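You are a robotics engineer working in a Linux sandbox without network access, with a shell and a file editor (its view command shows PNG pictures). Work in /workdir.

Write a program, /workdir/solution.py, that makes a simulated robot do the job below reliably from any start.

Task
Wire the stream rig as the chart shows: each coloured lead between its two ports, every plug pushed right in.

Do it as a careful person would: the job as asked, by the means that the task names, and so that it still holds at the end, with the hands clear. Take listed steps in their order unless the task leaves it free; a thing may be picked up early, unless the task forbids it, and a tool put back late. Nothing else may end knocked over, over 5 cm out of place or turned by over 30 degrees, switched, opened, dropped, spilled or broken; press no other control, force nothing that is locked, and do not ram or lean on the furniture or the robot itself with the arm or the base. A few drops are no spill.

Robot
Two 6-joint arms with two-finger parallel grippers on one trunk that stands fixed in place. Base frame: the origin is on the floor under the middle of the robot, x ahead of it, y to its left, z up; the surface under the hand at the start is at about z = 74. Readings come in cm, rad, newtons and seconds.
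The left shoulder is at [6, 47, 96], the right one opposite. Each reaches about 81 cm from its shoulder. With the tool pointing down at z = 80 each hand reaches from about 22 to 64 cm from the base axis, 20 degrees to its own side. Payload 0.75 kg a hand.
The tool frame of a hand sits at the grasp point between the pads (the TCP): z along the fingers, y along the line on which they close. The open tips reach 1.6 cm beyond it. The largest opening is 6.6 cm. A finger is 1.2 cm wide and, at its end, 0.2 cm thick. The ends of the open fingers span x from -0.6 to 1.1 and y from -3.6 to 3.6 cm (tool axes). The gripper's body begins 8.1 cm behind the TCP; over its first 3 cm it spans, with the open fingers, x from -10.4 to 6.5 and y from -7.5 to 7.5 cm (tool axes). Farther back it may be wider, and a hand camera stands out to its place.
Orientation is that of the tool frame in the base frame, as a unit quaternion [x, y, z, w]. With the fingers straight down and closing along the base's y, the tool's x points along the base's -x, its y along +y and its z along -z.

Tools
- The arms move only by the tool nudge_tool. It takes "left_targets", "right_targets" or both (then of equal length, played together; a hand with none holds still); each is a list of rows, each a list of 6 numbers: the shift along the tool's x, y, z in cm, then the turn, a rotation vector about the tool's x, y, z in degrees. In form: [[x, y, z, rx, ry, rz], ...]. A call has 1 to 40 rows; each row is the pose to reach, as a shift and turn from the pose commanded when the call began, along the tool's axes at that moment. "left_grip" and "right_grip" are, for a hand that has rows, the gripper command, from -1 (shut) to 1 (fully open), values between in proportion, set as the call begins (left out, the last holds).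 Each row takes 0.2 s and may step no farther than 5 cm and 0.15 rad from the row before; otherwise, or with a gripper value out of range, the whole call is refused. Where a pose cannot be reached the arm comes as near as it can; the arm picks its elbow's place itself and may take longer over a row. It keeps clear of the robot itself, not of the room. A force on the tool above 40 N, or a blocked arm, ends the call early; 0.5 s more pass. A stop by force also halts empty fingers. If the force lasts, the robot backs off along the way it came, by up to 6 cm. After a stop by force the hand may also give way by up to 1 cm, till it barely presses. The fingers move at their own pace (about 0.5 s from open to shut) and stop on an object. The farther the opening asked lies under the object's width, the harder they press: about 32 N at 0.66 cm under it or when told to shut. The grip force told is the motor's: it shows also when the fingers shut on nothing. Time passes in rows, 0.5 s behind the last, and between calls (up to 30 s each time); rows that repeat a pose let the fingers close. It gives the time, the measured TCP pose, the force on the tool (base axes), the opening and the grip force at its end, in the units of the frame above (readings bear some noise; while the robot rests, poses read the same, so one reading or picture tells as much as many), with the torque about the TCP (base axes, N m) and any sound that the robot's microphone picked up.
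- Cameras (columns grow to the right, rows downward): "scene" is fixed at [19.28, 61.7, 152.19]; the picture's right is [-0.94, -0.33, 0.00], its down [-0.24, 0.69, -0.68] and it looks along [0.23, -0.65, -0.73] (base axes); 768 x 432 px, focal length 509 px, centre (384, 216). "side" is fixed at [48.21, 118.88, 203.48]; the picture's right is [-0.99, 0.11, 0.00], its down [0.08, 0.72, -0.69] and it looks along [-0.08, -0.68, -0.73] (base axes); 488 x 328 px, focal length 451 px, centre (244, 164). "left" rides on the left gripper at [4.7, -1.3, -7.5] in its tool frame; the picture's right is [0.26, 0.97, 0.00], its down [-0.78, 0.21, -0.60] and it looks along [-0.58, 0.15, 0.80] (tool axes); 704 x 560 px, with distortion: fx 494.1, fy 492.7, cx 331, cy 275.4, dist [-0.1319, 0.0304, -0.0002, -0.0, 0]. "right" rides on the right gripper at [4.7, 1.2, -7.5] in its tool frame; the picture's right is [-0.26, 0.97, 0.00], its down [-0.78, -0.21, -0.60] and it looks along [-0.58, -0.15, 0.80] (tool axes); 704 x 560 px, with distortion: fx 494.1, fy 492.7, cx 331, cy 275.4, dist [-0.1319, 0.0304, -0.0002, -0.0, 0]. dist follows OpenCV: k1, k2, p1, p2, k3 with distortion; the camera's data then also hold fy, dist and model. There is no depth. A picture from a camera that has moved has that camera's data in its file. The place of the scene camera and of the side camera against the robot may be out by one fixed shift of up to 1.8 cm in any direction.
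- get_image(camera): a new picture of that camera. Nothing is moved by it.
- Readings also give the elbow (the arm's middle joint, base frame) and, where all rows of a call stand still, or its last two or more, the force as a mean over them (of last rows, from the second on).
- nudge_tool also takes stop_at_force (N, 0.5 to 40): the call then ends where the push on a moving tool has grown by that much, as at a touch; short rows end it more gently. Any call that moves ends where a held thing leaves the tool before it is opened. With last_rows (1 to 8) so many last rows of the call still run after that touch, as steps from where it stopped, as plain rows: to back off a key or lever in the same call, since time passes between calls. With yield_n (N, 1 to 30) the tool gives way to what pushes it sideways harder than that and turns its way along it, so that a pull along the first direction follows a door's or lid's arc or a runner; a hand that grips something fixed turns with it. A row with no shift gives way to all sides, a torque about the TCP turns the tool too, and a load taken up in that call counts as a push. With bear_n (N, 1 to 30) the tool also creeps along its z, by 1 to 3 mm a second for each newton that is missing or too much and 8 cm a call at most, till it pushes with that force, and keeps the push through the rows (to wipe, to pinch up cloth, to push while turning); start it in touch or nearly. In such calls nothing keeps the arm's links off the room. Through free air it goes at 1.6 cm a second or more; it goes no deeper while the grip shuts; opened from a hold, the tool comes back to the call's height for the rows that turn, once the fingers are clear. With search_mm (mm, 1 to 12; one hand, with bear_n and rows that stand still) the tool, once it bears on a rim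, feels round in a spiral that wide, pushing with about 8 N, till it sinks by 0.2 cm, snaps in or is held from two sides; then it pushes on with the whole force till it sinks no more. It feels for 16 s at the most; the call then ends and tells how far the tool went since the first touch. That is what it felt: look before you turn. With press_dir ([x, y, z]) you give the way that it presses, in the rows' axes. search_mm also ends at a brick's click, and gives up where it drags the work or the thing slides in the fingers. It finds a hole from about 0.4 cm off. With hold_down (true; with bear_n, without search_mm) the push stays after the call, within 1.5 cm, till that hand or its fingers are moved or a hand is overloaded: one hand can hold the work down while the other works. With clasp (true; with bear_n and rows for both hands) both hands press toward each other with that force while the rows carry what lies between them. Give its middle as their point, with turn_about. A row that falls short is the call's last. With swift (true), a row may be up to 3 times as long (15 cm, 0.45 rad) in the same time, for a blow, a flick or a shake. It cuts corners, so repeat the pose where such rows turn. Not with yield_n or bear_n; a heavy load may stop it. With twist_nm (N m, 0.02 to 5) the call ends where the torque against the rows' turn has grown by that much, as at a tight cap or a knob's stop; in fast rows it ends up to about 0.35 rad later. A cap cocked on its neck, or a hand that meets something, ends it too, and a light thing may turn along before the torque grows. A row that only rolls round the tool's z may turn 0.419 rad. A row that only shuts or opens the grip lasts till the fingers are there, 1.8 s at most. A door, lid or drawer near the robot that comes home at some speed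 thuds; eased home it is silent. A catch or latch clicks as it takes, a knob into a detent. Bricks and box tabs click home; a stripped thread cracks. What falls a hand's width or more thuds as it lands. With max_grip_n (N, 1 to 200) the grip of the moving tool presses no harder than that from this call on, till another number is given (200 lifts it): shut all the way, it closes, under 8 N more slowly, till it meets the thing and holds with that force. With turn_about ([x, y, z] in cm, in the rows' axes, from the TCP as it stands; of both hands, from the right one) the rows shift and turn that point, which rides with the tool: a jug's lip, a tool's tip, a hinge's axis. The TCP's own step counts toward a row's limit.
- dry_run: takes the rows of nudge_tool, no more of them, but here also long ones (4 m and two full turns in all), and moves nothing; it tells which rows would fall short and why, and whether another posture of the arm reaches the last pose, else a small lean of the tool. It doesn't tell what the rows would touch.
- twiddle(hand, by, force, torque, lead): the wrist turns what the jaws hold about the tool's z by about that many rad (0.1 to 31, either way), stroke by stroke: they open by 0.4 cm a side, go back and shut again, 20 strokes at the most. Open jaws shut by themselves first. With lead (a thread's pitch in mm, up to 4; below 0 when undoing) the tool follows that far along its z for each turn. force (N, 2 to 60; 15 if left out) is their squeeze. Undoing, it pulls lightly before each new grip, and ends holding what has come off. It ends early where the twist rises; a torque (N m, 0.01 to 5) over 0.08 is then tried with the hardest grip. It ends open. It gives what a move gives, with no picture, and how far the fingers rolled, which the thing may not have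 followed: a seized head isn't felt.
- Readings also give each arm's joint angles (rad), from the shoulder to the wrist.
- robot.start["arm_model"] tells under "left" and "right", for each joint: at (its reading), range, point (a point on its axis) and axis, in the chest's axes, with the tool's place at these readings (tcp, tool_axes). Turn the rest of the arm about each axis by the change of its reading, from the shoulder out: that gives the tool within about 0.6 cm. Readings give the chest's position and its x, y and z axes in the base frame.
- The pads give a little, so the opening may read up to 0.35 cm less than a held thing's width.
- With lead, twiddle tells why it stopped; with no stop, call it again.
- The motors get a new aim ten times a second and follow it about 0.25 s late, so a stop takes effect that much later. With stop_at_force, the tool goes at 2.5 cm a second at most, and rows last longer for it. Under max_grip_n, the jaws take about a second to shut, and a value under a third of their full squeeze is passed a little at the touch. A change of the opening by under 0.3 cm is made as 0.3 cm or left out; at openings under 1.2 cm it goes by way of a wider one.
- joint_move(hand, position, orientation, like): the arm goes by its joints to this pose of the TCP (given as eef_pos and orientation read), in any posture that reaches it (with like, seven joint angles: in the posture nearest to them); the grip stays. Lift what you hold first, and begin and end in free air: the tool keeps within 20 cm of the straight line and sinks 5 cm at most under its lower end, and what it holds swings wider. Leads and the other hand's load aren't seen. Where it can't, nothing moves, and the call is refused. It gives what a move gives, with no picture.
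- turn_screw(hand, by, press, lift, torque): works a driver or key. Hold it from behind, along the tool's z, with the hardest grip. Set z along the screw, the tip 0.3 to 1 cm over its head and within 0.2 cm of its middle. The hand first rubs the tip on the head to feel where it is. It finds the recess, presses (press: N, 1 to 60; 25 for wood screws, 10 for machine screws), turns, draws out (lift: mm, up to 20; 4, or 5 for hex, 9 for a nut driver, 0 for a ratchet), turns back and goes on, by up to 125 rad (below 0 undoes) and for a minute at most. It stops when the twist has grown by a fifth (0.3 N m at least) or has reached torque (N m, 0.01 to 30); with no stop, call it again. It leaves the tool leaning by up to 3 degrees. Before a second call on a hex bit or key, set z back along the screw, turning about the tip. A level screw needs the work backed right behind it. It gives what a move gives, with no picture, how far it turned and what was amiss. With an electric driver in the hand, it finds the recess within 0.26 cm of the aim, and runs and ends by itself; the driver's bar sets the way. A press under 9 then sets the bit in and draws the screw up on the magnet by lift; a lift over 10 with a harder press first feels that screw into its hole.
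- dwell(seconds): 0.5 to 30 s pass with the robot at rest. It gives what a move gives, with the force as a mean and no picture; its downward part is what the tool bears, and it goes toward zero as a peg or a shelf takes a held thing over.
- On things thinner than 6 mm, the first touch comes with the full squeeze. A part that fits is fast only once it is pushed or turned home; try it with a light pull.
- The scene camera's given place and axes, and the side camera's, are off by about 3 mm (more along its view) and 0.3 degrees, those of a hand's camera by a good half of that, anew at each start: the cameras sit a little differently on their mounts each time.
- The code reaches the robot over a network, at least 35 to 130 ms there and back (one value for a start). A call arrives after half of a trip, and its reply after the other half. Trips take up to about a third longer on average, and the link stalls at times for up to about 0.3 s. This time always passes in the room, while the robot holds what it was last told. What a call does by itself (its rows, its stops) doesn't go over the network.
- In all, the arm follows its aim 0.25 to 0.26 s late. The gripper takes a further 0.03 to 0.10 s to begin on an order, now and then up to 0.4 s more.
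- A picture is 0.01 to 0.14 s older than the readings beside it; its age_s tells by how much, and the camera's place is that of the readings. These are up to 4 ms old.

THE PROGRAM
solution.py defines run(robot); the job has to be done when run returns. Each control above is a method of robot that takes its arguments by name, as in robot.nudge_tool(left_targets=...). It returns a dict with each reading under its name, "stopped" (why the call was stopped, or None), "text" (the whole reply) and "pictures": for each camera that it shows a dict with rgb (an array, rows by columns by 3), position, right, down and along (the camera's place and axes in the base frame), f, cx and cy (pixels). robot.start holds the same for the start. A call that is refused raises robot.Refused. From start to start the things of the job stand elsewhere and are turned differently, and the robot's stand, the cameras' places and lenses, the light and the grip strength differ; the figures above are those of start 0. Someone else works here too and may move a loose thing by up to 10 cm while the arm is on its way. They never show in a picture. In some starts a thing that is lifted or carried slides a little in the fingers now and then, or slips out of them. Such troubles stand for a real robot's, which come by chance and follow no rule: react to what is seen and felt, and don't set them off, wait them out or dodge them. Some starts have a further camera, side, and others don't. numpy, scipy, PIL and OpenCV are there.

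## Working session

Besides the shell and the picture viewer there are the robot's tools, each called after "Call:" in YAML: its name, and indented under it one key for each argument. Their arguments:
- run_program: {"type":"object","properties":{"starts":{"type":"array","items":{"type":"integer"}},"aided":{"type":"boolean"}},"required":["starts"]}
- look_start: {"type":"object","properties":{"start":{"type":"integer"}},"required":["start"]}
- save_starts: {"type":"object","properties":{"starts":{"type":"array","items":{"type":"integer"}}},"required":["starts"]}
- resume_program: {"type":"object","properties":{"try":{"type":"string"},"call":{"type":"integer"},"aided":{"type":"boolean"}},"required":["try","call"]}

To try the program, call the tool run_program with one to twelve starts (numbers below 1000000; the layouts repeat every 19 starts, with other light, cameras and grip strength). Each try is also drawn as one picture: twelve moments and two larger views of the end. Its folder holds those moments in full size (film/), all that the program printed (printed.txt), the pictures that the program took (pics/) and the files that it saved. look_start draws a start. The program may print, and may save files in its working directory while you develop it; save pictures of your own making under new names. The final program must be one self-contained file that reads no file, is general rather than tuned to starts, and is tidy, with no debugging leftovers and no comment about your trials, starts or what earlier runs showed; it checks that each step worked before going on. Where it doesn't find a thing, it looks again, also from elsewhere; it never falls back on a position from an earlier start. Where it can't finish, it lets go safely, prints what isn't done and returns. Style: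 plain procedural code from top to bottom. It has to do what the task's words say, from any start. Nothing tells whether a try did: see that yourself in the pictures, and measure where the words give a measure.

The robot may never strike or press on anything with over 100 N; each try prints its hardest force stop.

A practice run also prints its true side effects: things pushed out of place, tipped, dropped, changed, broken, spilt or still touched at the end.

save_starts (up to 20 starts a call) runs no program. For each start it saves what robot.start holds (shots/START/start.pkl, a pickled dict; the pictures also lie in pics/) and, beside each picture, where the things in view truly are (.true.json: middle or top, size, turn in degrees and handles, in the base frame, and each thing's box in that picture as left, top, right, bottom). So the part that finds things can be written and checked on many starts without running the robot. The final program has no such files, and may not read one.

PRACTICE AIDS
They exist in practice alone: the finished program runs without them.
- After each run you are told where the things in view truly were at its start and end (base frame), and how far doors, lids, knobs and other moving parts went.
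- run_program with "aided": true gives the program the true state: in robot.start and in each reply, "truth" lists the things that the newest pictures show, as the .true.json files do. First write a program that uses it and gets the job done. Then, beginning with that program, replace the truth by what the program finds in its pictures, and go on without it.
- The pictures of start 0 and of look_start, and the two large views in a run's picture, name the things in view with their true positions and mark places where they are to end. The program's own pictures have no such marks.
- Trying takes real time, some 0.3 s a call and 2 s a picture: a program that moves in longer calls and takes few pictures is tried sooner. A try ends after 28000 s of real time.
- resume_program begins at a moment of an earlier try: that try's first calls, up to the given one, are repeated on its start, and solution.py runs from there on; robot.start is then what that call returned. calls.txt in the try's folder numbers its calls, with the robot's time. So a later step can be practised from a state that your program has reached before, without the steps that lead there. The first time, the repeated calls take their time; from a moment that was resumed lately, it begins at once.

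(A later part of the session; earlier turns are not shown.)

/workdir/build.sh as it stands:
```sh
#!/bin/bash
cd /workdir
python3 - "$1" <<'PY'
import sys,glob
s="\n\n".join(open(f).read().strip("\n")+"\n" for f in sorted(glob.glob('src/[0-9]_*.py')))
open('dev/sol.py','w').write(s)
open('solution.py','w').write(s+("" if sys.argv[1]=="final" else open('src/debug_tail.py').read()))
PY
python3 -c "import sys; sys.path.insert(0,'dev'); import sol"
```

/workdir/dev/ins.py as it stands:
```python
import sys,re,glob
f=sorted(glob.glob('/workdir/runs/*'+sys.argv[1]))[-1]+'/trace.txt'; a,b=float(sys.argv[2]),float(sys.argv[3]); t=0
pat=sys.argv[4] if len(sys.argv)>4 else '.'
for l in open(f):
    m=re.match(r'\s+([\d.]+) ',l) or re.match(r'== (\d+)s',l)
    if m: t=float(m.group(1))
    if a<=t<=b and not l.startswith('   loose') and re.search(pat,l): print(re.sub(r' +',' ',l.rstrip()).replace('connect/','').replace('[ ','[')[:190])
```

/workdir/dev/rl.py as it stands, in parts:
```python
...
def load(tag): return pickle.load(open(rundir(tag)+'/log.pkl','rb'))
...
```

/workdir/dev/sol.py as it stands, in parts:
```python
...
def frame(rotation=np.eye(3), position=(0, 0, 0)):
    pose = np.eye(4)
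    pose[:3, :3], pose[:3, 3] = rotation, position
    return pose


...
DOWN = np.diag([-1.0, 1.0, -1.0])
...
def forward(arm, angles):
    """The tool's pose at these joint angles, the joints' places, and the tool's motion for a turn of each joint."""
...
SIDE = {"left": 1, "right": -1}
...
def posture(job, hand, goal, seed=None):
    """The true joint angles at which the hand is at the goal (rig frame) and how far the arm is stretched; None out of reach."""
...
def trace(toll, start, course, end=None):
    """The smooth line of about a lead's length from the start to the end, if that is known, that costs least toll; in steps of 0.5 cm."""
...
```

View /workdir/view/a.png

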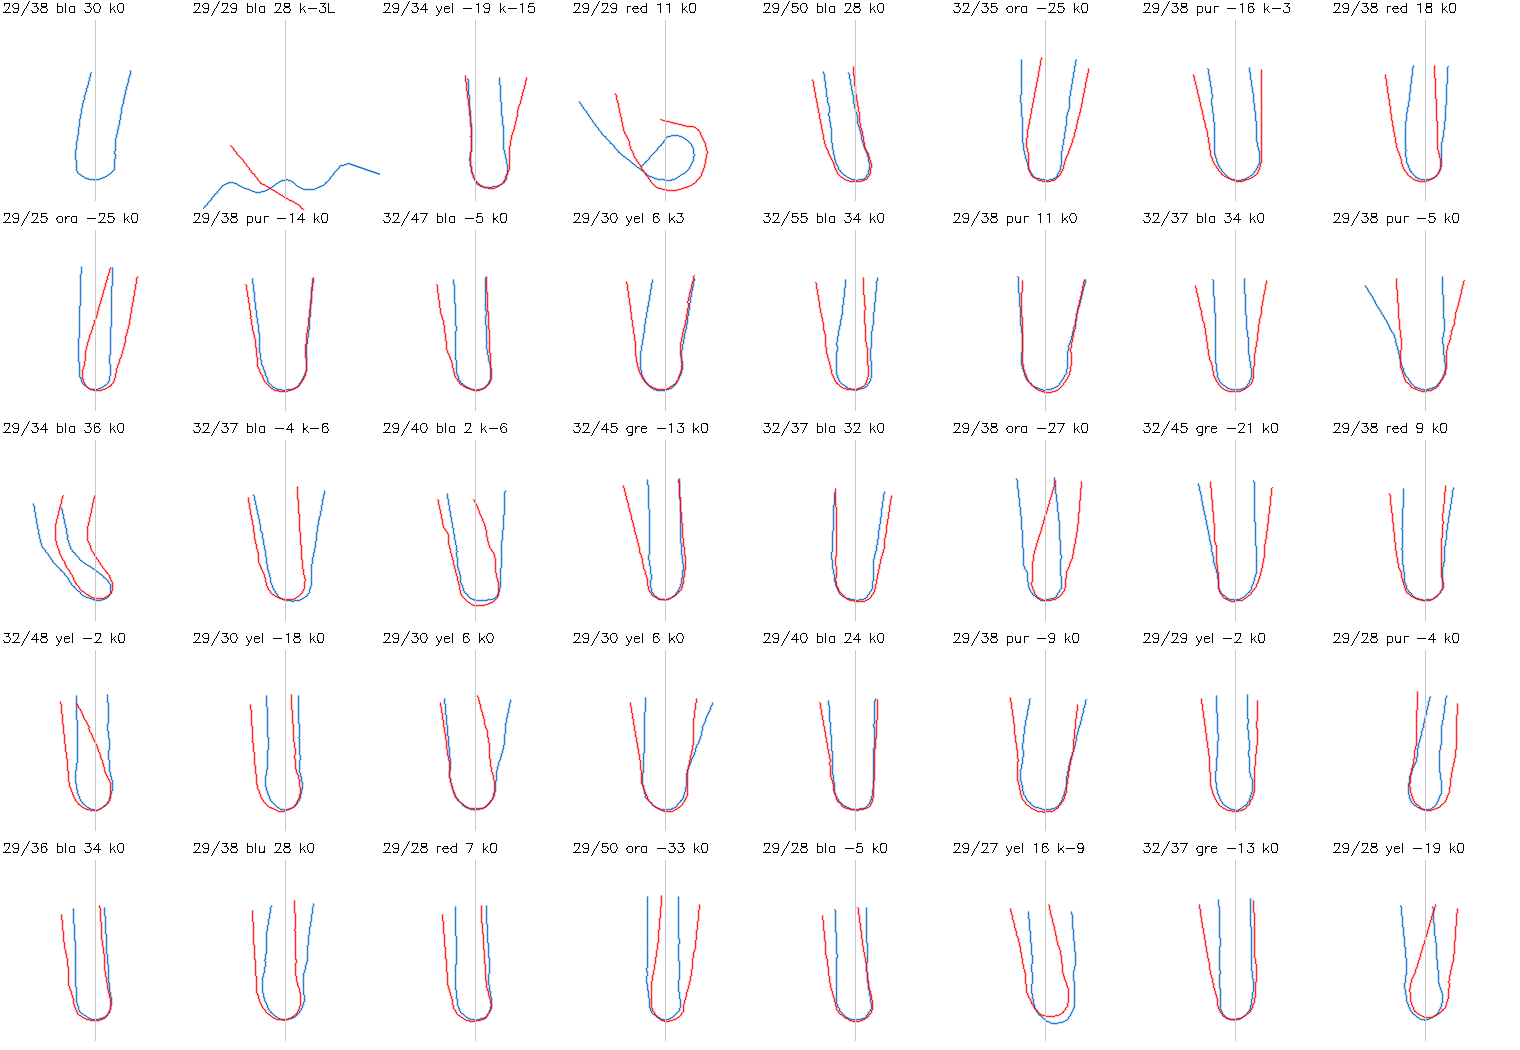

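```bash
cd /workdir/dev; RES=.14 LINES=1 python3 tb.py 032_start53:6,7,8,9,11,13,14,40,50,60; cat tb.py | head -30; python3 - <<'E'
import pickle,numpy as np
R=[r for r in pickle.load(open('land.pkl','rb')) if not r['lost'] and abs(r['mid'][:,1]).max()<15]
y=np.array([r['mid'][:,1].mean() for r in R])
for j in (30,45,60,75):
    X=np.array([[1,r['loc'][[r['half']-j,r['half']+j],1].mean(),r['loc'][r['half'],1]] for r in R]); c=np.linalg.lstsq(X,y,rcond=None)[0]; print(j,c,y.std(),(y-X@c).std())
print(np.sort([abs(r['mid'][:,1]).max() for r in R])[-20:])
E
```

```text
from t_tab import *
# usage: tb.py TAG:k ...   top-down mosaics of survey k
ims=[]; cache={}
for a in sys.argv[1:]:
    tag,ks=a.split(':')
    L=load(tag); T=pickle.load(open(rundir(tag)+'/tables.pkl','rb'))
    for k in ks.split(','):
        t=T[int(k)]; views=[view_of(L[i]) for i in t['pics']]; im,px=picture(views,float(os.environ.get('RES',.115)))
        if os.environ.get('LINES'):
            for c,line in t['lines'].items(): cv2.polylines(im,[np.int32([px(p) for p in line])],False,(255,255,255),1)
        cv2.putText(im,tag[4:]+' #'+k,(3,im.shape[0]-6),0,.6,(0,255,255),2); ims.append(im)
mont(ims,2 if len(ims)>1 else 1,'/workdir/view/a.png',1)
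30 [-0.06892845  1.72201479 -2.03088114] 1.4948157771446557 1.411997252668806
45 [-0.05709233  0.85012353 -1.15542712] 1.4948157771446557 1.4124269137788246
60 [ 0.09589801  0.41605026 -0.72520209] 1.4948157771446557 1.4279617227943815
75 [ 0.11874539  0.26766479 -0.57549397] 1.4948157771446557 1.4345798667077008
[5.62464581 5.72873965 5.74051276 5.74582877 5.79812381 5.83568641
 5.96829303 6.02678561 6.04609879 6.07351867 6.09125874 6.0959266
 6.09702403 6.20431008 6.24773425 6.33711883 6.34424686 6.58080498
 7.70920379 7.98867961]
```

View /workdir/view/a.png

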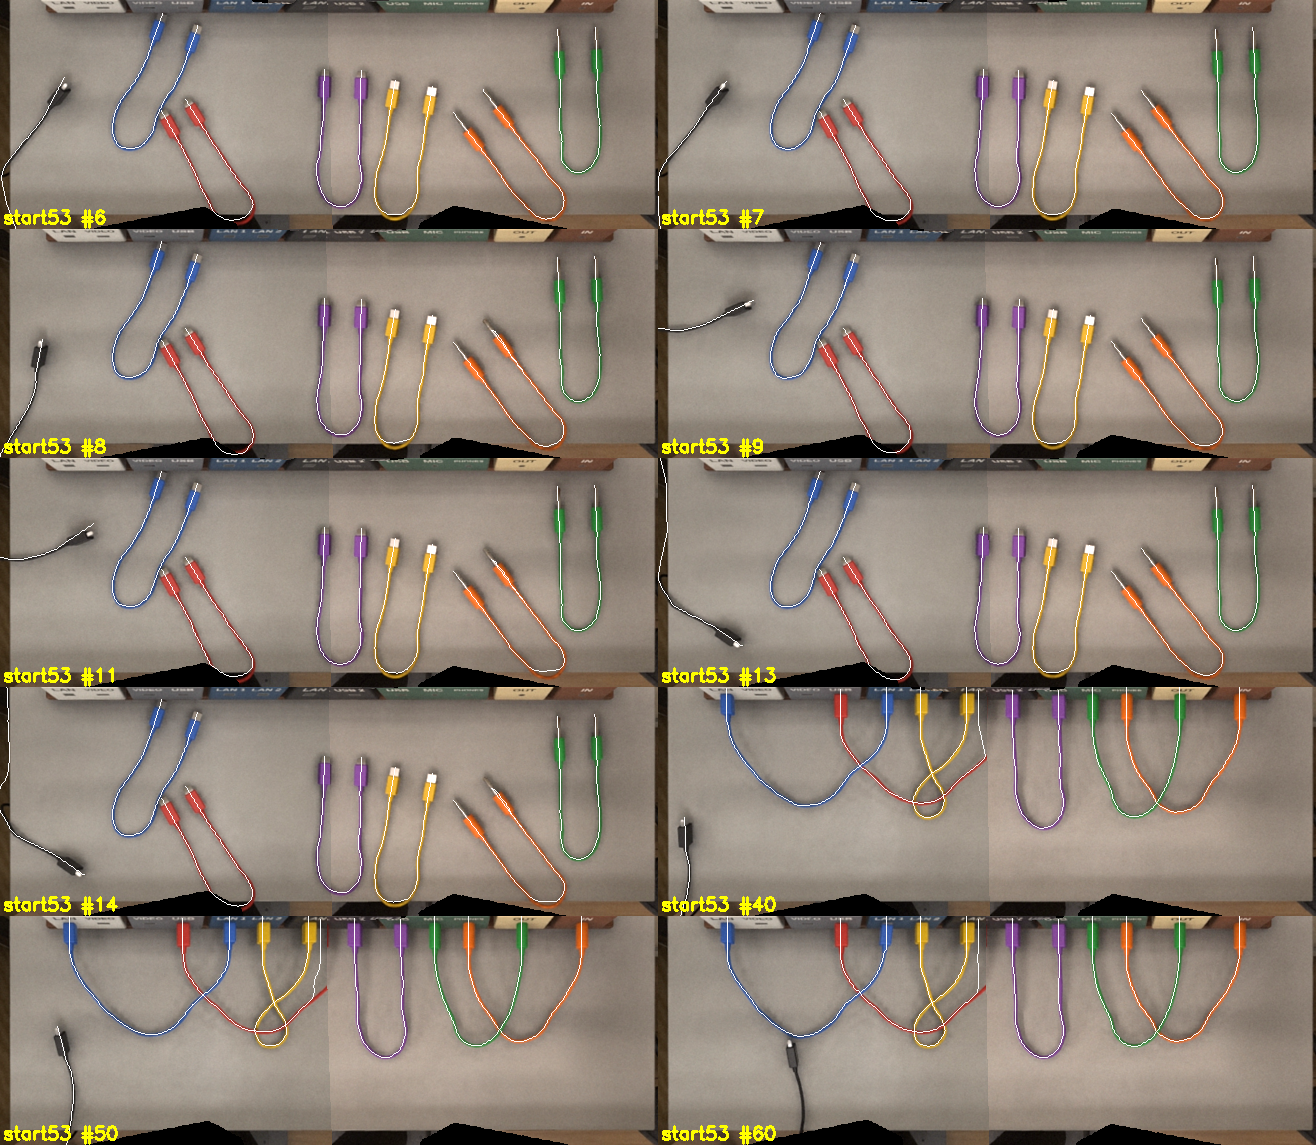

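```bash
cd /workdir; grep -nE " (13[5-9]|14[01])\.[0-9] s" runs/032_start53/calls.txt; cat > solution.py <<'E'
def run(robot):
    print(robot.start["text"])
    print(robot.dry_run(left_targets=[[0,0,.3,0,0,0],[0,0,.6,0,0,0],[0,0,1.2,0,0,0]])["text"])
    print(robot.nudge_tool(left_targets=[[0,0,.3,0,0,0],[0,0,.6,0,0,0]])["text"])
    r=robot.get_image(camera="scene")
E
```

```text
78:78 136.1 s nudge_tool
79:79 137.2 s nudge_tool
80:80 139.4 s nudge_tool
81:81 140.4 s nudge_tool
82:82 141.4 s nudge_tool
```

Call:
resume_program:
  try: "032_start53"
  call: 79

```text
start 53: the program ran to its end; ended at 138 s after 3 calls; force stops 0; side effects: none; picture: runs/033_start53/film.png
truly, at the start (base frame, cm): blue lead middle [36.3, 17.8, 74.3]; blue plug middle [46.6, 16.0, 74.7], turned -109.0 degrees; blue plug middle [44.9, 11.1, 74.7], turned -109.0 degrees; red lead middle [25.1, 7.6, 74.3]; red plug middle [33.1, 14.3, 74.5], turned -65.0 degrees; red plug middle [35.3, 9.6, 74.5], turned -65.0 degrees; black lead middle [35.3, 5.3, 74.3]; black plug middle [45.9, 5.0, 74.6], turned -126.0 degrees; black plug middle [42.8, 0.8, 74.6], turned -126.0 degrees; purple lead middle [28.4, -9.6, 74.3]; purple plug middle [38.6, -7.4, 74.5], turned -92.0 degrees; purple plug middle [38.4, -12.6, 74.5], turned -92.0 degrees; yellow lead middle [26.8, -17.8, 74.3]; yellow plug middle [37.2, -17.0, 74.7], turned -100.0 degrees; yellow plug middle [36.3, -22.1, 74.7], turned -100.0 degrees; orange lead middle [25.3, -36.1, 74.3]
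truly, at the end (base frame, cm): blue lead middle [36.3, 17.8, 74.3]; blue plug middle [46.6, 16.0, 74.7], turned -109.0 degrees; blue plug middle [44.9, 11.1, 74.7], turned -109.0 degrees; red lead middle [25.2, 7.4, 74.3]; red plug middle [33.0, 14.2, 74.5], turned -61.0 degrees; red plug middle [34.7, 10.8, 74.5], turned -58.0 degrees; black lead middle [34.6, 2.7, 74.3]; black plug middle [45.3, 4.3, 74.6], turned -112.0 degrees; black plug middle [42.7, 0.8, 74.6], turned -108.0 degrees; purple lead middle [28.4, -9.6, 74.3]; purple plug middle [38.6, -7.4, 74.5], turned -92.0 degrees; purple plug middle [38.4, -12.6, 74.5], turned -92.0 degrees; yellow lead middle [26.8, -17.8, 74.3]; yellow plug middle [37.2, -17.0, 74.7], turned -100.0 degrees; yellow plug middle [36.3, -22.1, 74.7], turned -100.0 degrees; orange lead middle [25.3, -36.1, 74.3]
clock: 137.2
left_eef_pos: [28.96, 2.22, 76.07]
left_orientation: [-0.467, 0.875, 0.067, 0.11]
left_contact_force: [3.8, -9.1, -3.7]
left_ft_torque: [0.18, 0.08, 0.03]
left_width: 2.4
left_grasp_force: 0.1
left_joint angles: [1.178, 0.894, 0.0, 1.194, -0.22, 1.22, 2.251]
left_elbow: [16.39, 22.0, 110.19]
right_eef_pos: [35.79, -27.75, 116.63]
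right_orientation: [0.582, 0.741, 0.264, -0.206]
right_contact_force: [-0.5, 0.5, 0.4]
right_ft_torque: [0.02, 0.02, 0.0]
right_width: 6.6
right_grasp_force: 0.0
right_joint angles: [0.22, -0.164, 0.0, 1.548, 0.663, 1.576, 1.618]
right_elbow: [6.99, -46.8, 126.61]
left joints allow a turn about the tool's z of: [5.236, -0.698]
chest position: [-0.01, -0.02, 95.99]
chest axes: [[1.0, 0.0, 0.0], [0.0, 1.0, 0.0], [0.0, 0.0, 1.0]]
every row is in reach
clock: 138.3
left_eef_pos: [29.09, 1.99, 76.06]
left_orientation: [-0.468, 0.875, 0.06, 0.109]
left_contact_force: [2.6, -7.7, -1.8]
left_ft_torque: [0.2, 0.02, 0.03]
left_width: 2.4
left_grasp_force: 0.0
left_joint angles: [1.178, 0.892, 0.0, 1.194, -0.22, 1.206, 2.251]
left_elbow: [16.39, 22.0, 110.19]
right_eef_pos: [35.79, -27.75, 116.63]
right_orientation: [0.582, 0.741, 0.264, -0.206]
right_contact_force: [0.1, -0.6, -0.2]
right_ft_torque: [0.0, -0.02, 0.0]
right_width: 6.6
right_grasp_force: 0.1
right_joint angles: [0.22, -0.164, 0.0, 1.548, 0.663, 1.576, 1.618]
right_elbow: [6.99, -46.8, 126.61]
left joints allow a turn about the tool's z of: [5.236, -0.698]
chest position: [-0.01, -0.02, 95.99]
chest axes: [[1.0, 0.0, 0.0], [0.0, 1.0, 0.0], [0.0, 0.0, 1.0]]
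```

```bash
cd /workdir; ./build.sh dbg; ls runs/033_start53/pics; cd dev; cat > t_elbow.py <<'E'
import re,glob,sys,pickle,numpy as np
sys.path.insert(0,'.')
from sol import *
np.set_printoptions(precision=1,suppress=True,linewidth=200)
out=[]
for d in sorted(x for p in sys.argv[1].split(',') for x in glob.glob('/workdir/runs/0'+p+'_*')):
    try: T=pickle.load(open(d+'/tables.pkl','rb'))[-1]
    except Exception as e: continue
    job=SimpleNamespace(arms=T['arms'],errors=T['errors']); seen=set()
    for l in open(d+'/trace.txt'):
        m=re.match(r'\s+([\d.]+) ([lr]) (\S+) \[(.*?)\] \[(.*?)\] F \[(.*?)\] w (\S+)',l)
        if not m: continue
        p,e,F=[np.array(m[k].split(),float) for k in (4,5,6)]
        if p[2]>12 or p[0]>-8 and abs(p[1])>15: continue
        key=(m[2],*np.round(p/.7),*np.round(e/3))
        if key in seen and 'take_cable/grip' not in m[3]: continue
        seen.add(key); hand='left' if m[2]=='l' else 'right'
        pose=frame(Rotation.from_euler('ZXY',e*[1,1,-1],degrees=True).as_matrix()@DOWN,p)
        q,_=posture(job,hand,pose)
        if q is None: continue
        pts=forward(job.arms[hand],q)[1]*[1,SIDE[hand],1]
        out.append((d[-11:],float(m[1]),m[2],m[3],p,e,F,float(m[7]),pts[2],pts[4],q))
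pickle.dump(out,open('elbow.pkl','wb'))
out.sort(key=lambda r:np.hypot(*r[8][:2]))
for r in out[:45]: print(*r[:8],'elb',r[8],'%.1f'%np.hypot(*r[8][:2]),'wr',r[9])
E
python3 t_elbow.py 28,29,31,32 | cut -c1-200
```

```text
103_scene.json
103_scene.png
032_start45 564.7 r travel/swing/go [-16.4   7.4   7.6] [-3. -0. 46.] [ -3. -10.   1.] 6.57 elb [ 14.6  20.6 108.8] 25.2 wr [22.8 -4.9 95.2]
029_start28 860.3 l take_hold/settle/go [-10.1   5.    2.4] [17. -0. 39.] [-2.  4.  1.] 2.31 elb [ 16.8  19.2 102.9] 25.5 wr [26.9 -6.8 91.9]
029_start38 642.0 l take_cable/settle/go [-26.1 -11.2   2.6] [-55.   0.  15.] [-4. 10.  2.] 2.38 elb [ 15.2  20.7 108.7] 25.7 wr [24.1 -4.9 95.8]
029_start28 859.3 l take_hold/settle/go [-10.    5.1   4.3] [17.  0. 39.] [-4. 13.  2.] 2.31 elb [ 16.7  19.5 104.2] 25.7 wr [27.  -6.7 93.7]
029_start28 858.6 l take_hold/settle/go [-10.    5.    4.1] [16. -0. 39.] [-5. 12.  2.] 2.31 elb [ 16.7  19.6 104.4] 25.8 wr [27.  -6.5 93.6]
029_start38 645.8 l carry/take_cable [-25.6 -11.1   2.2] [-55.  -0.  16.] [-1.  1.  2.] 2.38 elb [ 15.4  20.8 108.6] 25.8 wr [24.4 -4.6 95.4]
029_start38 646.8 l carry/take_cable/grip [-25.6 -11.1   2.2] [-55.  -0.  16.] [-2.  6.  1.] 0.32 elb [ 15.4  20.8 108.6] 25.8 wr [24.4 -4.6 95.4]
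029_start38 643.0 l take_cable/settle/go [-25.8 -10.8   2.1] [-55.   0.  15.] [  4. -13.  -4.] 2.38 elb [ 15.4  20.8 108.7] 25.9 wr [24.5 -4.5 95.3]
032_start45 358.5 r take_cable/settle/go [-26.9  12.7   2.3] [69.  0. 15.] [1. 0. 2.] 2.39 elb [ 15.6  20.7 108.4] 25.9 wr [24.9 -4.6 95.3]
029_start28 863.0 l handle/move_plug/go [-10.3   5.1  10.4] [17.  1. 39.] [ 0. -2. -4.] 1.39 elb [ 16.3  20.3 106.8] 26.0 wr [26.8 -6.9 99.9]
032_start45 361.7 r carry/take_cable [-26.2  12.7   2.2] [68.  0. 16.] [1. 1. 2.] 2.39 elb [ 15.8  20.8 108.4] 26.1 wr [25.3 -4.4 95.1]
032_start45 362.8 r carry/take_cable/grip [-26.3  12.6   2.2] [68. -0. 16.] [-4. -9.  3.] 0.3 elb [ 15.8  20.9 108.5] 26.2 wr [25.2 -4.3 95.1]
032_start53 1584.4 r take_hold/settle/go [-15.2  18.9   4. ] [38.  0. 29.] [-4. -9.  2.] 2.96 elb [ 16.2  20.7 107.8] 26.3 wr [26.  -4.8 95.6]
032_start53 1588.3 r take_hold/settle/go [-14.8  18.6   1.9] [38. -0. 29.] [ 0. -1.  2.] 2.96 elb [ 16.5  20.4 106.9] 26.3 wr [26.5 -4.5 93.5]
029_start38 1082.7 l take_cable/settle/go [-26.  -10.8   2.7] [-67.   0.  15.] [ 0. -1.  3.] 2.42 elb [ 15.7  21.1 109.2] 26.3 wr [25.2 -4.  95.9]
029_start38 641.0 l travel/swing/go [-25.5 -10.6   4.7] [-55.  -0.  15.] [ 1. -1.  2.] 2.38 elb [ 15.3  21.4 110. ] 26.4 wr [24.7 -4.4 98. ]
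032_start53 1587.3 r take_hold/settle/go [-14.9  18.8   2.7] [38.  1. 29.] [-3. -7.  3.] 2.96 elb [ 16.5  20.6 107.2] 26.4 wr [26.6 -4.5 94.3]
029_start38 640.0 l travel/swing/go [-26.1 -11.1   9.1] [-56.   1.  15.] [-2.  6.  1.] 2.38 elb [ 14.6  22.  111.5] 26.4 wr [ 23.9  -5.  102.4]
029_start26 2985.0 l move_plug/take_hold/grip [-16.6   3.8   2. ] [-1.  0. 45.] [-0.  3.  4.] 1.3 elb [ 15.4  21.5 110.2] 26.5 wr [23.   0.9 89.7]
029_start38 1087.5 l carry/take_cable/grip [-25.4 -10.6   1.8] [-66.  -0.  15.] [-2.  5. -0.] 0.32 elb [ 16.   21.1 108.8] 26.5 wr [25.7 -3.8 95. ]
032_start53 1586.0 r take_hold/settle/go [-15.   18.4   3.5] [38.  0. 29.] [ 5. 13. -4.] 2.96 elb [ 16.3  20.9 108. ] 26.5 wr [26.3 -4.3 95.1]
029_start38 1086.5 l carry/take_cable [-25.5 -10.6   1.8] [-67.  -0.  15.] [ 0.  1. -0.] 2.42 elb [ 16.1  21.1 108.8] 26.5 wr [25.7 -3.8 95. ]
029_start26 1820.2 l take_hold/settle/go [-15.8   3.1   2.3] [-2. -0. 46.] [-3.  8.  4.] 2.88 elb [ 15.7  21.4 109.8] 26.6 wr [23.6  0.5 89.8]
029_start26 2984.0 l take_hold/settle/go [-16.5   3.9   2. ] [-1.  0. 45.] [-1.  5.  5.] 2.9 elb [ 15.5  21.6 110.2] 26.6 wr [23.1  1.  89.7]
029_start38 1083.5 l take_cable/settle/go [-25.5 -10.6   2.6] [-67.  -0.  15.] [-4.  7.  2.] 2.42 elb [ 16.   21.3 109.2] 26.6 wr [25.7 -3.8 95.9]
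032_start53 1585.2 r take_hold/settle/go [-14.7  18.4   3.9] [38. -0. 29.] [ 3.  9. -3.] 2.96 elb [ 16.5  20.9 108. ] 26.6 wr [26.6 -4.4 95.4]
032_start45 357.2 r travel/swing/go [-26.   12.3   4.9] [68. -0. 15.] [-0. -2.  2.] 2.39 elb [ 15.8  21.5 109.7] 26.6 wr [25.6 -4.3 97.9]
029_start26 1820.9 l take_hold/settle/go [-15.8   3.1   2. ] [-2. -0. 45.] [-3.  6.  5.] 2.88 elb [ 15.8  21.4 109.7] 26.6 wr [23.8  0.5 89.7]
029_start38 177.2 r carry/take_cable [-26.8   5.4   1.9] [70.  0. 15.] [0. 2. 1.] 2.38 elb [ 15.5  21.7 110.3] 26.7 wr [24.6 -2.5 95.2]
029_start26 1817.5 l take_hold/settle/go [-16.    2.9   4. ] [-2. -0. 46.] [ 0. -1.  2.] 2.88 elb [ 15.3  21.9 110.7] 26.7 wr [23.3  0.3 91.5]
029_start26 4834.8 l take_hold/settle/go [-16.    3.5   2.5] [ 0. -0. 44.] [-3.  7.  4.] 2.88 elb [ 15.7  21.6 110.1] 26.7 wr [23.8  0.4 90.5]
032_start53 1583.5 r take_hold/settle/go [-14.4  18.1   4. ] [37. -0. 29.] [ -3. -10.   2.] 2.96 elb [ 16.5  21.  108.1] 26.7 wr [26.8 -4.2 95.6]
029_start26 1341.6 l move_plug/take_hold/grip [-16.4   3.8   2. ] [-2. -0. 44.] [-2.  7.  5.] 1.3 elb [ 15.6  21.7 110.4] 26.8 wr [23.4  1.2 90. ]
029_start38 174.6 r take_cable/settle/go [-26.8   5.4   2.7] [70.  0. 15.] [2. 2. 2.] 2.38 elb [ 15.5  21.9 110.6] 26.8 wr [24.7 -2.6 95.9]
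029_start26 5737.2 l travel/swing/go [-21.9   3.9   7.2] [-2.  1. 40.] [-1.  6.  2.] 6.6 elb [ 12.6  23.7 114.7] 26.8 wr [18.9  0.9 96.2]
029_start26 1080.4 l move_plug/take_hold/grip [-15.8   3.5   2. ] [-1. -0. 44.] [-0.  3.  6.] 1.27 elb [ 15.9  21.6 109.8] 26.8 wr [24.   0.6 90. ]
029_start26 2980.3 l take_hold/settle/go [-16.6   3.7   3.9] [-1.  0. 45.] [-0. -2.  1.] 2.88 elb [ 15.2  22.1 111.2] 26.8 wr [23.   0.8 91.6]
029_start26 2981.1 l take_hold/settle/go [-16.6   3.9   3.6] [-1. -0. 45.] [ 3. -6. -5.] 2.88 elb [ 15.2  22.1 111.2] 26.8 wr [23.   1.  91.4]
029_start38 182.8 r carry/take_cable/grip [-26.8   5.3   1.9] [69.  1. 15.] [ 1.  2. -0.] 0.45 elb [ 15.6  21.8 110.4] 26.8 wr [24.9 -2.4 95.2]
029_start26 1073.2 l travel/swing/go [-21.6   3.8   7.2] [-2.  1. 40.] [-2.  7.  2.] 6.58 elb [ 12.7  23.6 114.5] 26.8 wr [19.3  0.9 96.1]
029_start38 1081.7 l travel/swing/go [-25.4 -10.5   4.8] [-66.   0.  14.] [ 2. -1.  2.] 2.42 elb [ 15.9  21.6 110. ] 26.8 wr [25.9 -4.1 98.2]
029_start26 1340.6 l take_hold/settle/go [-16.4   4.    2. ] [-2.  0. 44.] [-3.  9.  6.] 2.83 elb [ 15.6  21.8 110.5] 26.8 wr [23.4  1.4 90. ]
032_start45 356.2 r travel/swing/go [-27.   12.    8.5] [69. -0. 14.] [-4. -9.  1.] 2.39 elb [ 15.1  22.3 111.5] 26.9 wr [ 24.8  -4.3 101.6]
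029_start26 6305.5 l travel/swing/go [-21.8   4.    7.6] [-1.  1. 40.] [-2.  8.  2.] 6.58 elb [ 12.6  23.8 114.8] 26.9 wr [19.1  0.9 96.5]
029_start26 2981.9 l take_hold/settle/go [-16.5   3.9   3.9] [-1.  0. 45.] [-1.  1. -4.] 2.88 elb [ 15.2  22.2 111.4] 26.9 wr [23.1  1.  91.7]
```

```bash
cd /workdir/runs; grep -h "take_cable/grip" 02[89]*/trace.txt 03[12]*/trace.txt | grep -v let_go | sed -E 's/.* w ([0-9.]+).*/\1/' | sort -n | uniq -c | tr '\n' ';' | tr -s ' '; echo; grep -A1 "carry/take_cable \[\|tug/take_cable \[" 032*/trace.txt | grep -B1 "w 0.0 " | cut -c1-150; cd ../dev; python3 ins.py 032_start55 130 170 'pinch|take_cable|AMISS|==' | cut -c1-250
```

```text
 43 0.0; 2 0.02; 1 0.04; 8 0.06; 2 0.07; 6 0.08; 7 0.1; 1 0.19; 3 0.23; 12 0.24; 5 0.25; 16 0.26; 11 0.27; 19 0.28; 30 0.29; 33 0.3; 20 0.31; 32 0.32; 4 0.33; 10 0.34; 7 0.35; 2 0.36; 1 0.38; 1 0.45; 1 0.56; 1 0.58; 1 0.61; 1 0.82;
032_start37/trace.txt:      310.3 l carry/take_cable [-21.7    8.11   2.37] [-126.    1.   15.] F [ 0. -0.  1.] w 2.43  
032_start37/trace.txt-      311.2 l carry/take_cable/grip [-21.74   8.06   2.39] [-126.    1.   15.] F [ 0. -2.  1.] w 0.0  
--
032_start47/trace.txt:      168.3 r carry/take_cable [-23.67   1.57   2.15] [ 83.  -0. -14.] F [-2. -3. -0.] w 2.41  
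032_start47/trace.txt-      169.4 r carry/take_cable/grip [-23.61   1.66   2.19] [ 83.  -0. -14.] F [-2. -5. -0.] w 0.0  
--
032_start53/trace.txt:      57.2 l carry/take_cable [-19.34  13.76   2.1 ] [39.  0. 15.] F [-1.  2.  6.] w 2.4  
032_start53/trace.txt-      58.3 l carry/take_cable/grip [-19.34  13.71   2.12] [39. -0. 15.] F [-0.  0.  5.] w 0.0  
--
032_start53/trace.txt:      139.4 l carry/take_cable [-19.82   9.59   2.2 ] [55. -1. 14.] F [ 0. -2.  0.] w 2.4  
032_start53/trace.txt-      140.4 l carry/take_cable/grip [-19.83   9.56   2.2 ] [55. -1. 14.] F [ 0. -2.  1.] w 0.0  
--
032_start53/trace.txt:      227.9 l rescue/carry/take_cable [-21.93  45.09   1.76] [-27.   0. -25.] F [1. 0. 4.] w 2.4  
032_start53/trace.txt-      228.9 l carry/take_cable/grip [-21.97  45.05   1.75] [-26.  -0. -25.] F [ 1. -0.  2.] w 0.0  
--
032_start53/trace.txt:      274.1 l rescue/carry/take_cable [-26.9   44.93   1.8 ] [ 19.   0. -25.] F [1. 1. 4.] w 2.4  
032_start53/trace.txt-      275.2 l carry/take_cable/grip [-26.93  44.89   1.75] [ 19.   0. -25.] F [-2.  0.  1.] w 0.0  
--
032_start53/trace.txt:      432.1 l rescue/carry/take_cable [-14.47  50.02   1.73] [-54.   0.   0.] F [2. 0. 3.] w 2.44  
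032_start53/trace.txt-      433.1 l carry/take_cable/grip [-14.57  50.04   1.6 ] [-54.   0.   0.] F [-2.  1.  2.] w 0.0  
--
032_start53/trace.txt:      481.5 l rescue/carry/take_cable [-15.69  48.76   1.72] [-22.   0.   0.] F [-0.  0.  3.] w 2.4  
032_start53/trace.txt-      482.5 l carry/take_cable/grip [-15.64  48.75   1.63] [-22.   0.   0.] F [1. 0. 2.] w 0.0  
--
032_start53/trace.txt:      637.8 l rescue/carry/take_cable [-11.35  45.16   1.63] [-13.   0.  -0.] F [-1.  1.  9.] w 2.4  
032_start53/trace.txt-      638.8 l carry/take_cable/grip [-11.39  44.77   1.61] [-13.  -0.   0.] F [-0. -1. 12.] w 0.0  
--
032_start53/trace.txt:      1780.5 l carry/take_cable [-8.46 44.68  1.63] [ -7.   0. -15.] F [0. 0. 8.] w 2.36  
032_start53/trace.txt-      1781.5 l carry/take_cable/grip [-8.48 44.49  1.62] [ -7.   0. -15.] F [ 1. -0. 11.] w 0.0  
--
032_start53/trace.txt:      1883.9 l carry/take_cable [-19.04  52.39   2.01] [-80.   0.  15.] F [0. 0. 3.] w 2.4  
032_start53/trace.txt-      1885.0 l carry/take_cable/grip [-19.11  52.39   1.93] [-80.  -0.  15.] F [-1.  0.  1.] w 0.0  
--
032_start53/trace.txt:      1933.9 l carry/take_cable [-21.52  50.74   1.77] [-26.  -0. -15.] F [ 0. -0.  3.] w 2.4  
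032_start53/trace.txt-      1934.9 l carry/take_cable/grip [-21.41  50.78   1.74] [-26.   0. -15.] F [ 2. -0.  3.] w 0.0  
--
032_start55/trace.txt:      44.9 l carry/take_cable [-26.04   9.18   2.13] [91. -1. 14.] F [ 2. -4. -1.] w 2.43  
032_start55/trace.txt-      45.8 l carry/take_cable/grip [-26.04   9.18   2.13] [91. -1. 14.] F [-1.  1.  0.] w 0.0  
--
032_start55/trace.txt:      140.4 r carry/take_cable [-26.26 -41.83   1.94] [ -0.  -0. -15.] F [ 1. -1.  3.] w 2.41  
032_start55/trace.txt-      141.3 r carry/take_cable/grip [-26.27 -41.84   1.95] [ -0.  -0. -15.] F [ 2. -1.  8.] w 0.0  
--
032_start55/trace.txt:      763.4 l carry/take_cable [-18.18  27.88   2.35] [-61.   1.   1.] F [-3.  1.  3.] w 2.41  
032_start55/trace.txt-      764.3 l carry/take_cable/grip [-18.11  27.83   2.34] [-61.   1.   1.] F [ 0. -0.  2.] w 0.0  
== 130s carry green -28,-40>-14
 pinch right [-26.19 -41.77 1.61] [-25.77 -13.63 2.61]
 138.2 r take_cable/settle/go [-26.24 -41.84 2.33] [-0. -0. -15.] F [0. 0. 3.] w 2.41
 140.4 r carry/take_cable [-26.26 -41.83 1.94] [-0. -0. -15.] F [1. -1. 3.] w 2.41
 141.3 r carry/take_cable/grip [-26.27 -41.84 1.95] [-0. -0. -15.] F [2. -1. 8.] w 0.0
!! AMISS the green cable was not pinched properly
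 142.9 r take_cable/let_go/grip [-26.26 -41.84 1.97] [-0. -0. -15.] F [-1. 0. 1.] w 1.81
 144.0 r take_cable/let_go/go [-26.69 -41.66 5.05] [-0. -0. -15.] F [5. 1. -4.] w 1.81
== 148s carry green -29,-41>-14
 pinch right [-26.85 -42.03 1.6 ] [-25.95 -13.52 2.6 ]
 156.7 r take_cable/settle/go [-26.84 -42.03 2.23] [2. 0. -0.] F [1. 1. 3.] w 2.39
 158.9 r carry/take_cable [-26.83 -42. 1.92] [2. -0. 0.] F [1. -0. 3.] w 2.39
 159.8 r carry/take_cable/grip [-26.85 -42.01 1.9 ] [2. -0. -0.] F [1. 1. 2.] w 0.34
 161.4 r take_cable/swing/go [-25.03 -40.92 8.8 ] [3. -0. 0.] F [2. -0. -5.] w 0.32
 162.9 r take_cable/swing/go [-20.99 -38.48 16.45] [2. -0. 11.] F [1. -0. -5.] w 0.29
 164.9 r take_cable/swing/go [-16.67 -35.97 27.4 ] [2. -1. 23.] F [1. 1. -4.] w 0.25
 167.8 r take_cable/swing/go [-13.62 -13.53 27.22] [-22. 8. 21.] F [-4. -7. -2.] w 0.23
 169.9 r take_cable/swing/go [-6.32 -13.58 23.57] [-23. 9. 21.] F [0. 2. 1.] w 0.0 stopped in row 5 (right hand): the held thing left the tool; the commanded pose
!! AMISS stopped in row 5 (right hand): the held thing left the tool; the commanded pose is now the measured one
```

```bash
cd /workdir/dev; RES=.14 LINES=1 python3 tb.py 032_start48:10,11,12,13,14,15,16,23,29,30
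```

```text
(no output)
```

View /workdir/view/a.png

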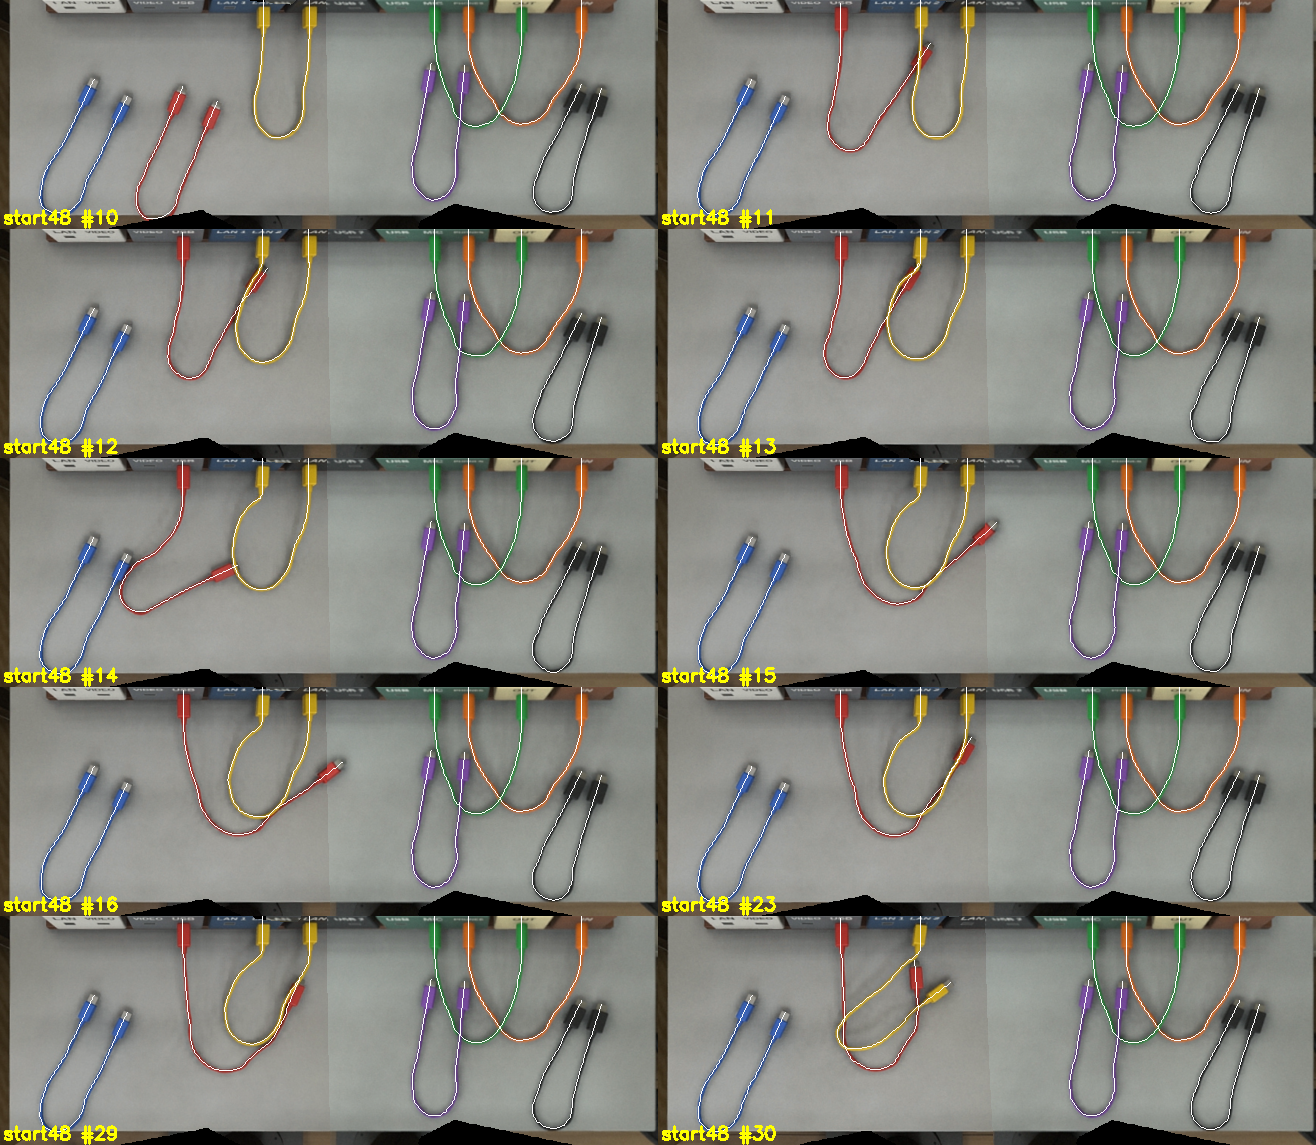

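```bash
cd /workdir/runs; grep -h -B2 "stopped" 032_start48/trace.txt 032_start62/trace.txt 032_start35/trace.txt | grep -v "AMISS\|^--" | sed -E 's/ +/ /g' | cut -c1-235; cd ../dev; python3 ins.py 032_start48 540 575 | cut -c1-200
```

```text
 759.6 l take_hold/settle/go [-10.19 0.58 1.97] [-52. -1. 20.] F [-6. 7. 2.] w 3.09 
 760.6 l move_plug/take_hold/grip [-10.15 0.51 1.97] [-52. -0. 20.] F [-7. 8. 3.] w 1.58 
 763.0 l handle/move_plug/go [-10.22 0.79 10.55] [-52. -0. 19.] F [ 1. -1. 1.] w 0.0 stopped in row 6 (left hand): the held thing left the tool; the commanded pose i | tip [-8.58 -0.91 5.06] [-51.9 1.1 -0.3]
 1020.5 l put_down/let_go/go [-10.02 -0.28 4.19] [-1. 1. 37.] F [ 11. -11. -9.] w 2.81 
 1021.5 l park/travel/go [-9.84 0.81 5.99] [-0. 4. 36.] F [ 16. -19. -20.] w 2.79 
 1022.5 l travel/swing/go [-10.32 1.22 5.11] [ 0. 4. 34.] F [-2. 4. -1.] w 6.6 stopped in row 2 (left hand): the force on the tool passed its limit at 40 N (th 
 1023.5 l park/travel/go [-9.38 1.92 8.66] [ 1. 5. 34.] F [ 5. -2. -8.] w 6.58 
 1024.6 l travel/swing/go [-10.02 4.17 6.74] [ 5. 5. 28.] F [-0. 3. -2.] w 6.58 stopped in row 3 (left hand): the force on the tool passed its limit at 40 N (th 
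 1025.7 l park/travel/go [-9.15 4.63 8.6 ] [ 6. 6. 28.] F [ 8. -5. -10.] w 6.54 
 1026.8 l travel/swing/go [-9.65 6.43 6.74] [ 9. 6. 24.] F [-0. 5. -1.] w 6.56 stopped in row 3 (left hand): the force on the tool passed its limit at 40 N (th 
 1027.8 l park/travel/go [-9.1 6.92 8.21] [ 9. 7. 24.] F [ 10. -8. -11.] w 6.51 
 1028.9 l travel/swing/go [-9.32 8.4 7. ] [13. 7. 21.] F [ 1. 2. -2.] w 6.54 stopped in row 3 (left hand): the force on the tool passed its limit at 40 N (th 
 1029.9 l park/travel/go [-8.91 8.7 8.09] [13. 8. 20.] F [ 12. -8. -15.] w 6.46 
 1030.9 l travel/swing/go [-9.2 9.74 6.82] [14. 8. 18.] F [ 3. 1. -4.] w 6.51 stopped in row 2 (left hand): the force on the tool passed its limit at 40 N (th 
 1032.0 l park/travel/go [-8.94 9.91 7.83] [14. 9. 18.] F [ 16. -16. -16.] w 6.43 
 1033.0 l travel/swing/go [-9.1 10.34 7.32] [14. 10. 16.] F [ 4. -2. -5.] w 6.48 stopped in row 2 (left hand): the force on the tool passed its limit at 40 N (th 
 872.1 r plug_in/shove/press [ -1.46 -15.4 4.93] [-0. -1. 1.] F [-27. -8. 1.] w 1.36 | tip [ 3.18 -0.21 0.05] [-0.3 -0.6 -0.5]
 873.7 r plug_in/shove/press [ -1.45 -15.44 4.93] [-0. -1. 1.] F [-30. -8. 3.] w 1.36 | tip [ 3.18 -0.25 0.04] [-0.3 -0.5 -0.6]
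 875.4 r plug_in/shove/press [ -1.45 -15.26 4.9 ] [ 0. -1. 1.] F [9. 8. 3.] w 1.36 stopped in row 5 (right hand): the force on the tool passed its limit at 40 N (t | tip [ 3.19 -0.06 0.01] [-0.2 -0.5 -0.6]
 656.1 r plug_in/shove/press [ -1.32 -15.23 4.97] [ 0. -0. 2.] F [-23. -3. 1.] w 1.36 | tip [ 3.31 -0.12 0.04] [-0. -0.7 -0.3]
 657.1 r plug_in/shove/press [ -1.31 -15.21 4.97] [-0. -0. 2.] F [-29. -9. 1.] w 1.36 | tip [ 3.32 -0.11 0.04] [-0.1 -0.7 -0.3]
 658.9 r plug_in/shove/press [ -1.33 -15.1 4.96] [ 0. -1. 1.] F [8. 5. 3.] w 1.36 stopped in row 5 (right hand): the force on the tool passed its limit at 40 N (t | tip [ 3.29 0.02 -0. ] [ 0.1 -0.3 -0.7]
== 540s Rr(-14.0,14.9,-65;0.99)
 545.1 l travel/swing/go [-17.04 20.03 27.99] [-11. -59. 11.] F [-1. -0. 2.] w 6.56
 547.9 l travel/swing/go [-16.89 20.58 7.15] [-66. -1. 39.] F [1. -0. 1.] w 6.56
 pic 65 l move_plug/find_again/look marks 19 True [-0.03 -0.06 0.06]
 again Rr(-13.9,14.8,-65;0.99) z 0.57 [-65. 1. -0.]
 overlay 65 False 2.4
 take left 40 [0.7 0.7] 0.2
 549.7 l take_hold/settle/go [-14.34 15.78 3.96] [-65. 0. 39.] F [-2. 3. 3.] w 3.06
 550.7 l take_hold/settle/go [-14.17 15.58 1.99] [-65. 0. 39.] F [-2. 4. 4.] w 3.06
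 551.7 l move_plug/take_hold/grip [-14.16 15.49 1.98] [-65. -0. 40.] F [-4. 3. 4.] w 1.58
 552.8 l handle/move_plug/go [-15.17 17.78 2. ] [-65. 0. 40.] F [4. -3. -5.] w 1.58 | tip [-13.86 15.35 -3.46] [-65.3 0.5 0.3]
 554.4 l handle/move_plug/go [-15.42 18.08 10.69] [-65. -0. 39.] F [0. -0. -4.] w 1.58 | tip [-14.11 15.67 5.19] [-64.7 1.1 -0.5]
 555.8 l move_plug/swing/go [-13.25 8.4 13.04] [-50. -11. 20.] F [-5. 4. 0.] w 1.58 | tip [-12.02 6.6 6.67] [-54. 19.4 -12.2]
 558.3 l move_plug/swing/go [-7.07 -0.76 10.81] [-0. 1. 40.] F [-6. 10. 1.] w 1.58 | tip [-3.94 -0.37 5.34] [-0.4 0.4 0.6]
 559.7 l plug_in/line_up/go [-6.02 -0.74 6.07] [1. -0. 40.] F [-2. 3. 2.] w 1.58 | tip [-2.88 -0.32 0.64] [0.5 -0.3 -0.5]
 561.1 l line_up/creep/press [-5.21 -0.57 5.39] [-0. 0. 40.] F [-8. 12. 2.] w 1.58 | tip [-2.07 -0.17 -0.04] [-0.1 -0.2 0.3]
 562.4 l line_up/creep/press [-4.37 -0.42 5.51] [-0. 0. 40.] F [-8. 12. 2.] w 1.58 | tip [-1.25 -0.02 0.05] [-0.1 0.3 0.1]
 pic 66 l line_up/see_held/look marks 4 True [0.01 0.03 -0.03]
 held at [-2.22 -0.35 4.13] ypr [-0.2 1. 0. ] match 0.95 seen 0.53 shift [-0.11 0.01 0.06] [-0.1 0.6 -0.1]
!! AMISS the red plug sits badly in the fingers
 put None
 563.9 l put_down/swing/go [-10.11 -0.52 4.73] [-1. 1. 40.] F [5. -12. -5.] w 1.58 | tip [-7.08 -0.11 -0.63] [-0.6 0.3 0.8]
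 565.1 l put_down/settle/go [-9.24 -0.3 2.57] [0. -0. 41.] F [-4. 9. 3.] w 1.58 | tip [-6.2 0.13 -2.77] [0.3 -0.2 -0.2]
 565.9 l put_down/settle/go [-9.51 -0.4 2.15] [-0. -0. 41.] F [-0. -1. 3.] w 1.58 | tip [-6.47 -0. -3.19] [-0.2 -0.2 -0.3]
 568.5 l put_down/let_go/grip [-9.6 -0.42 1.98] [-0. 0. 41.] F [-1. 2. 3.] w 2.79 | tip [-6.56 -0.02 -3.36] [-0.4 -0.2 -0.1]
 570.0 l put_down/let_go/go [-10.14 -0.36 4.66] [-0. 0. 40.] F [6. -10. -5.] w 2.79
 571.0 l park/travel/go [-10.28 -0.26 9.44] [-0. 0. 40.] F [5. -11. -4.] w 2.79
 574.6 l travel/swing/go [-13.34 19.96 41.94] [78. -8. -36.] F [2. -1. -1.] w 6.58
 pic 67 l survey/look marks 50 True [-0.02 -0.02 -0.04]
 pic 68 r survey/look marks 50 True [-0.03 0.01 -0.01]
 plan #15 | un G<P R<Y
 moves 8.6 Rr Kl>-4 Bl Br Kl>31 Pl Pr Kr Kl
== 575s Rr(-8.7,0.4,-48;0.99)
```

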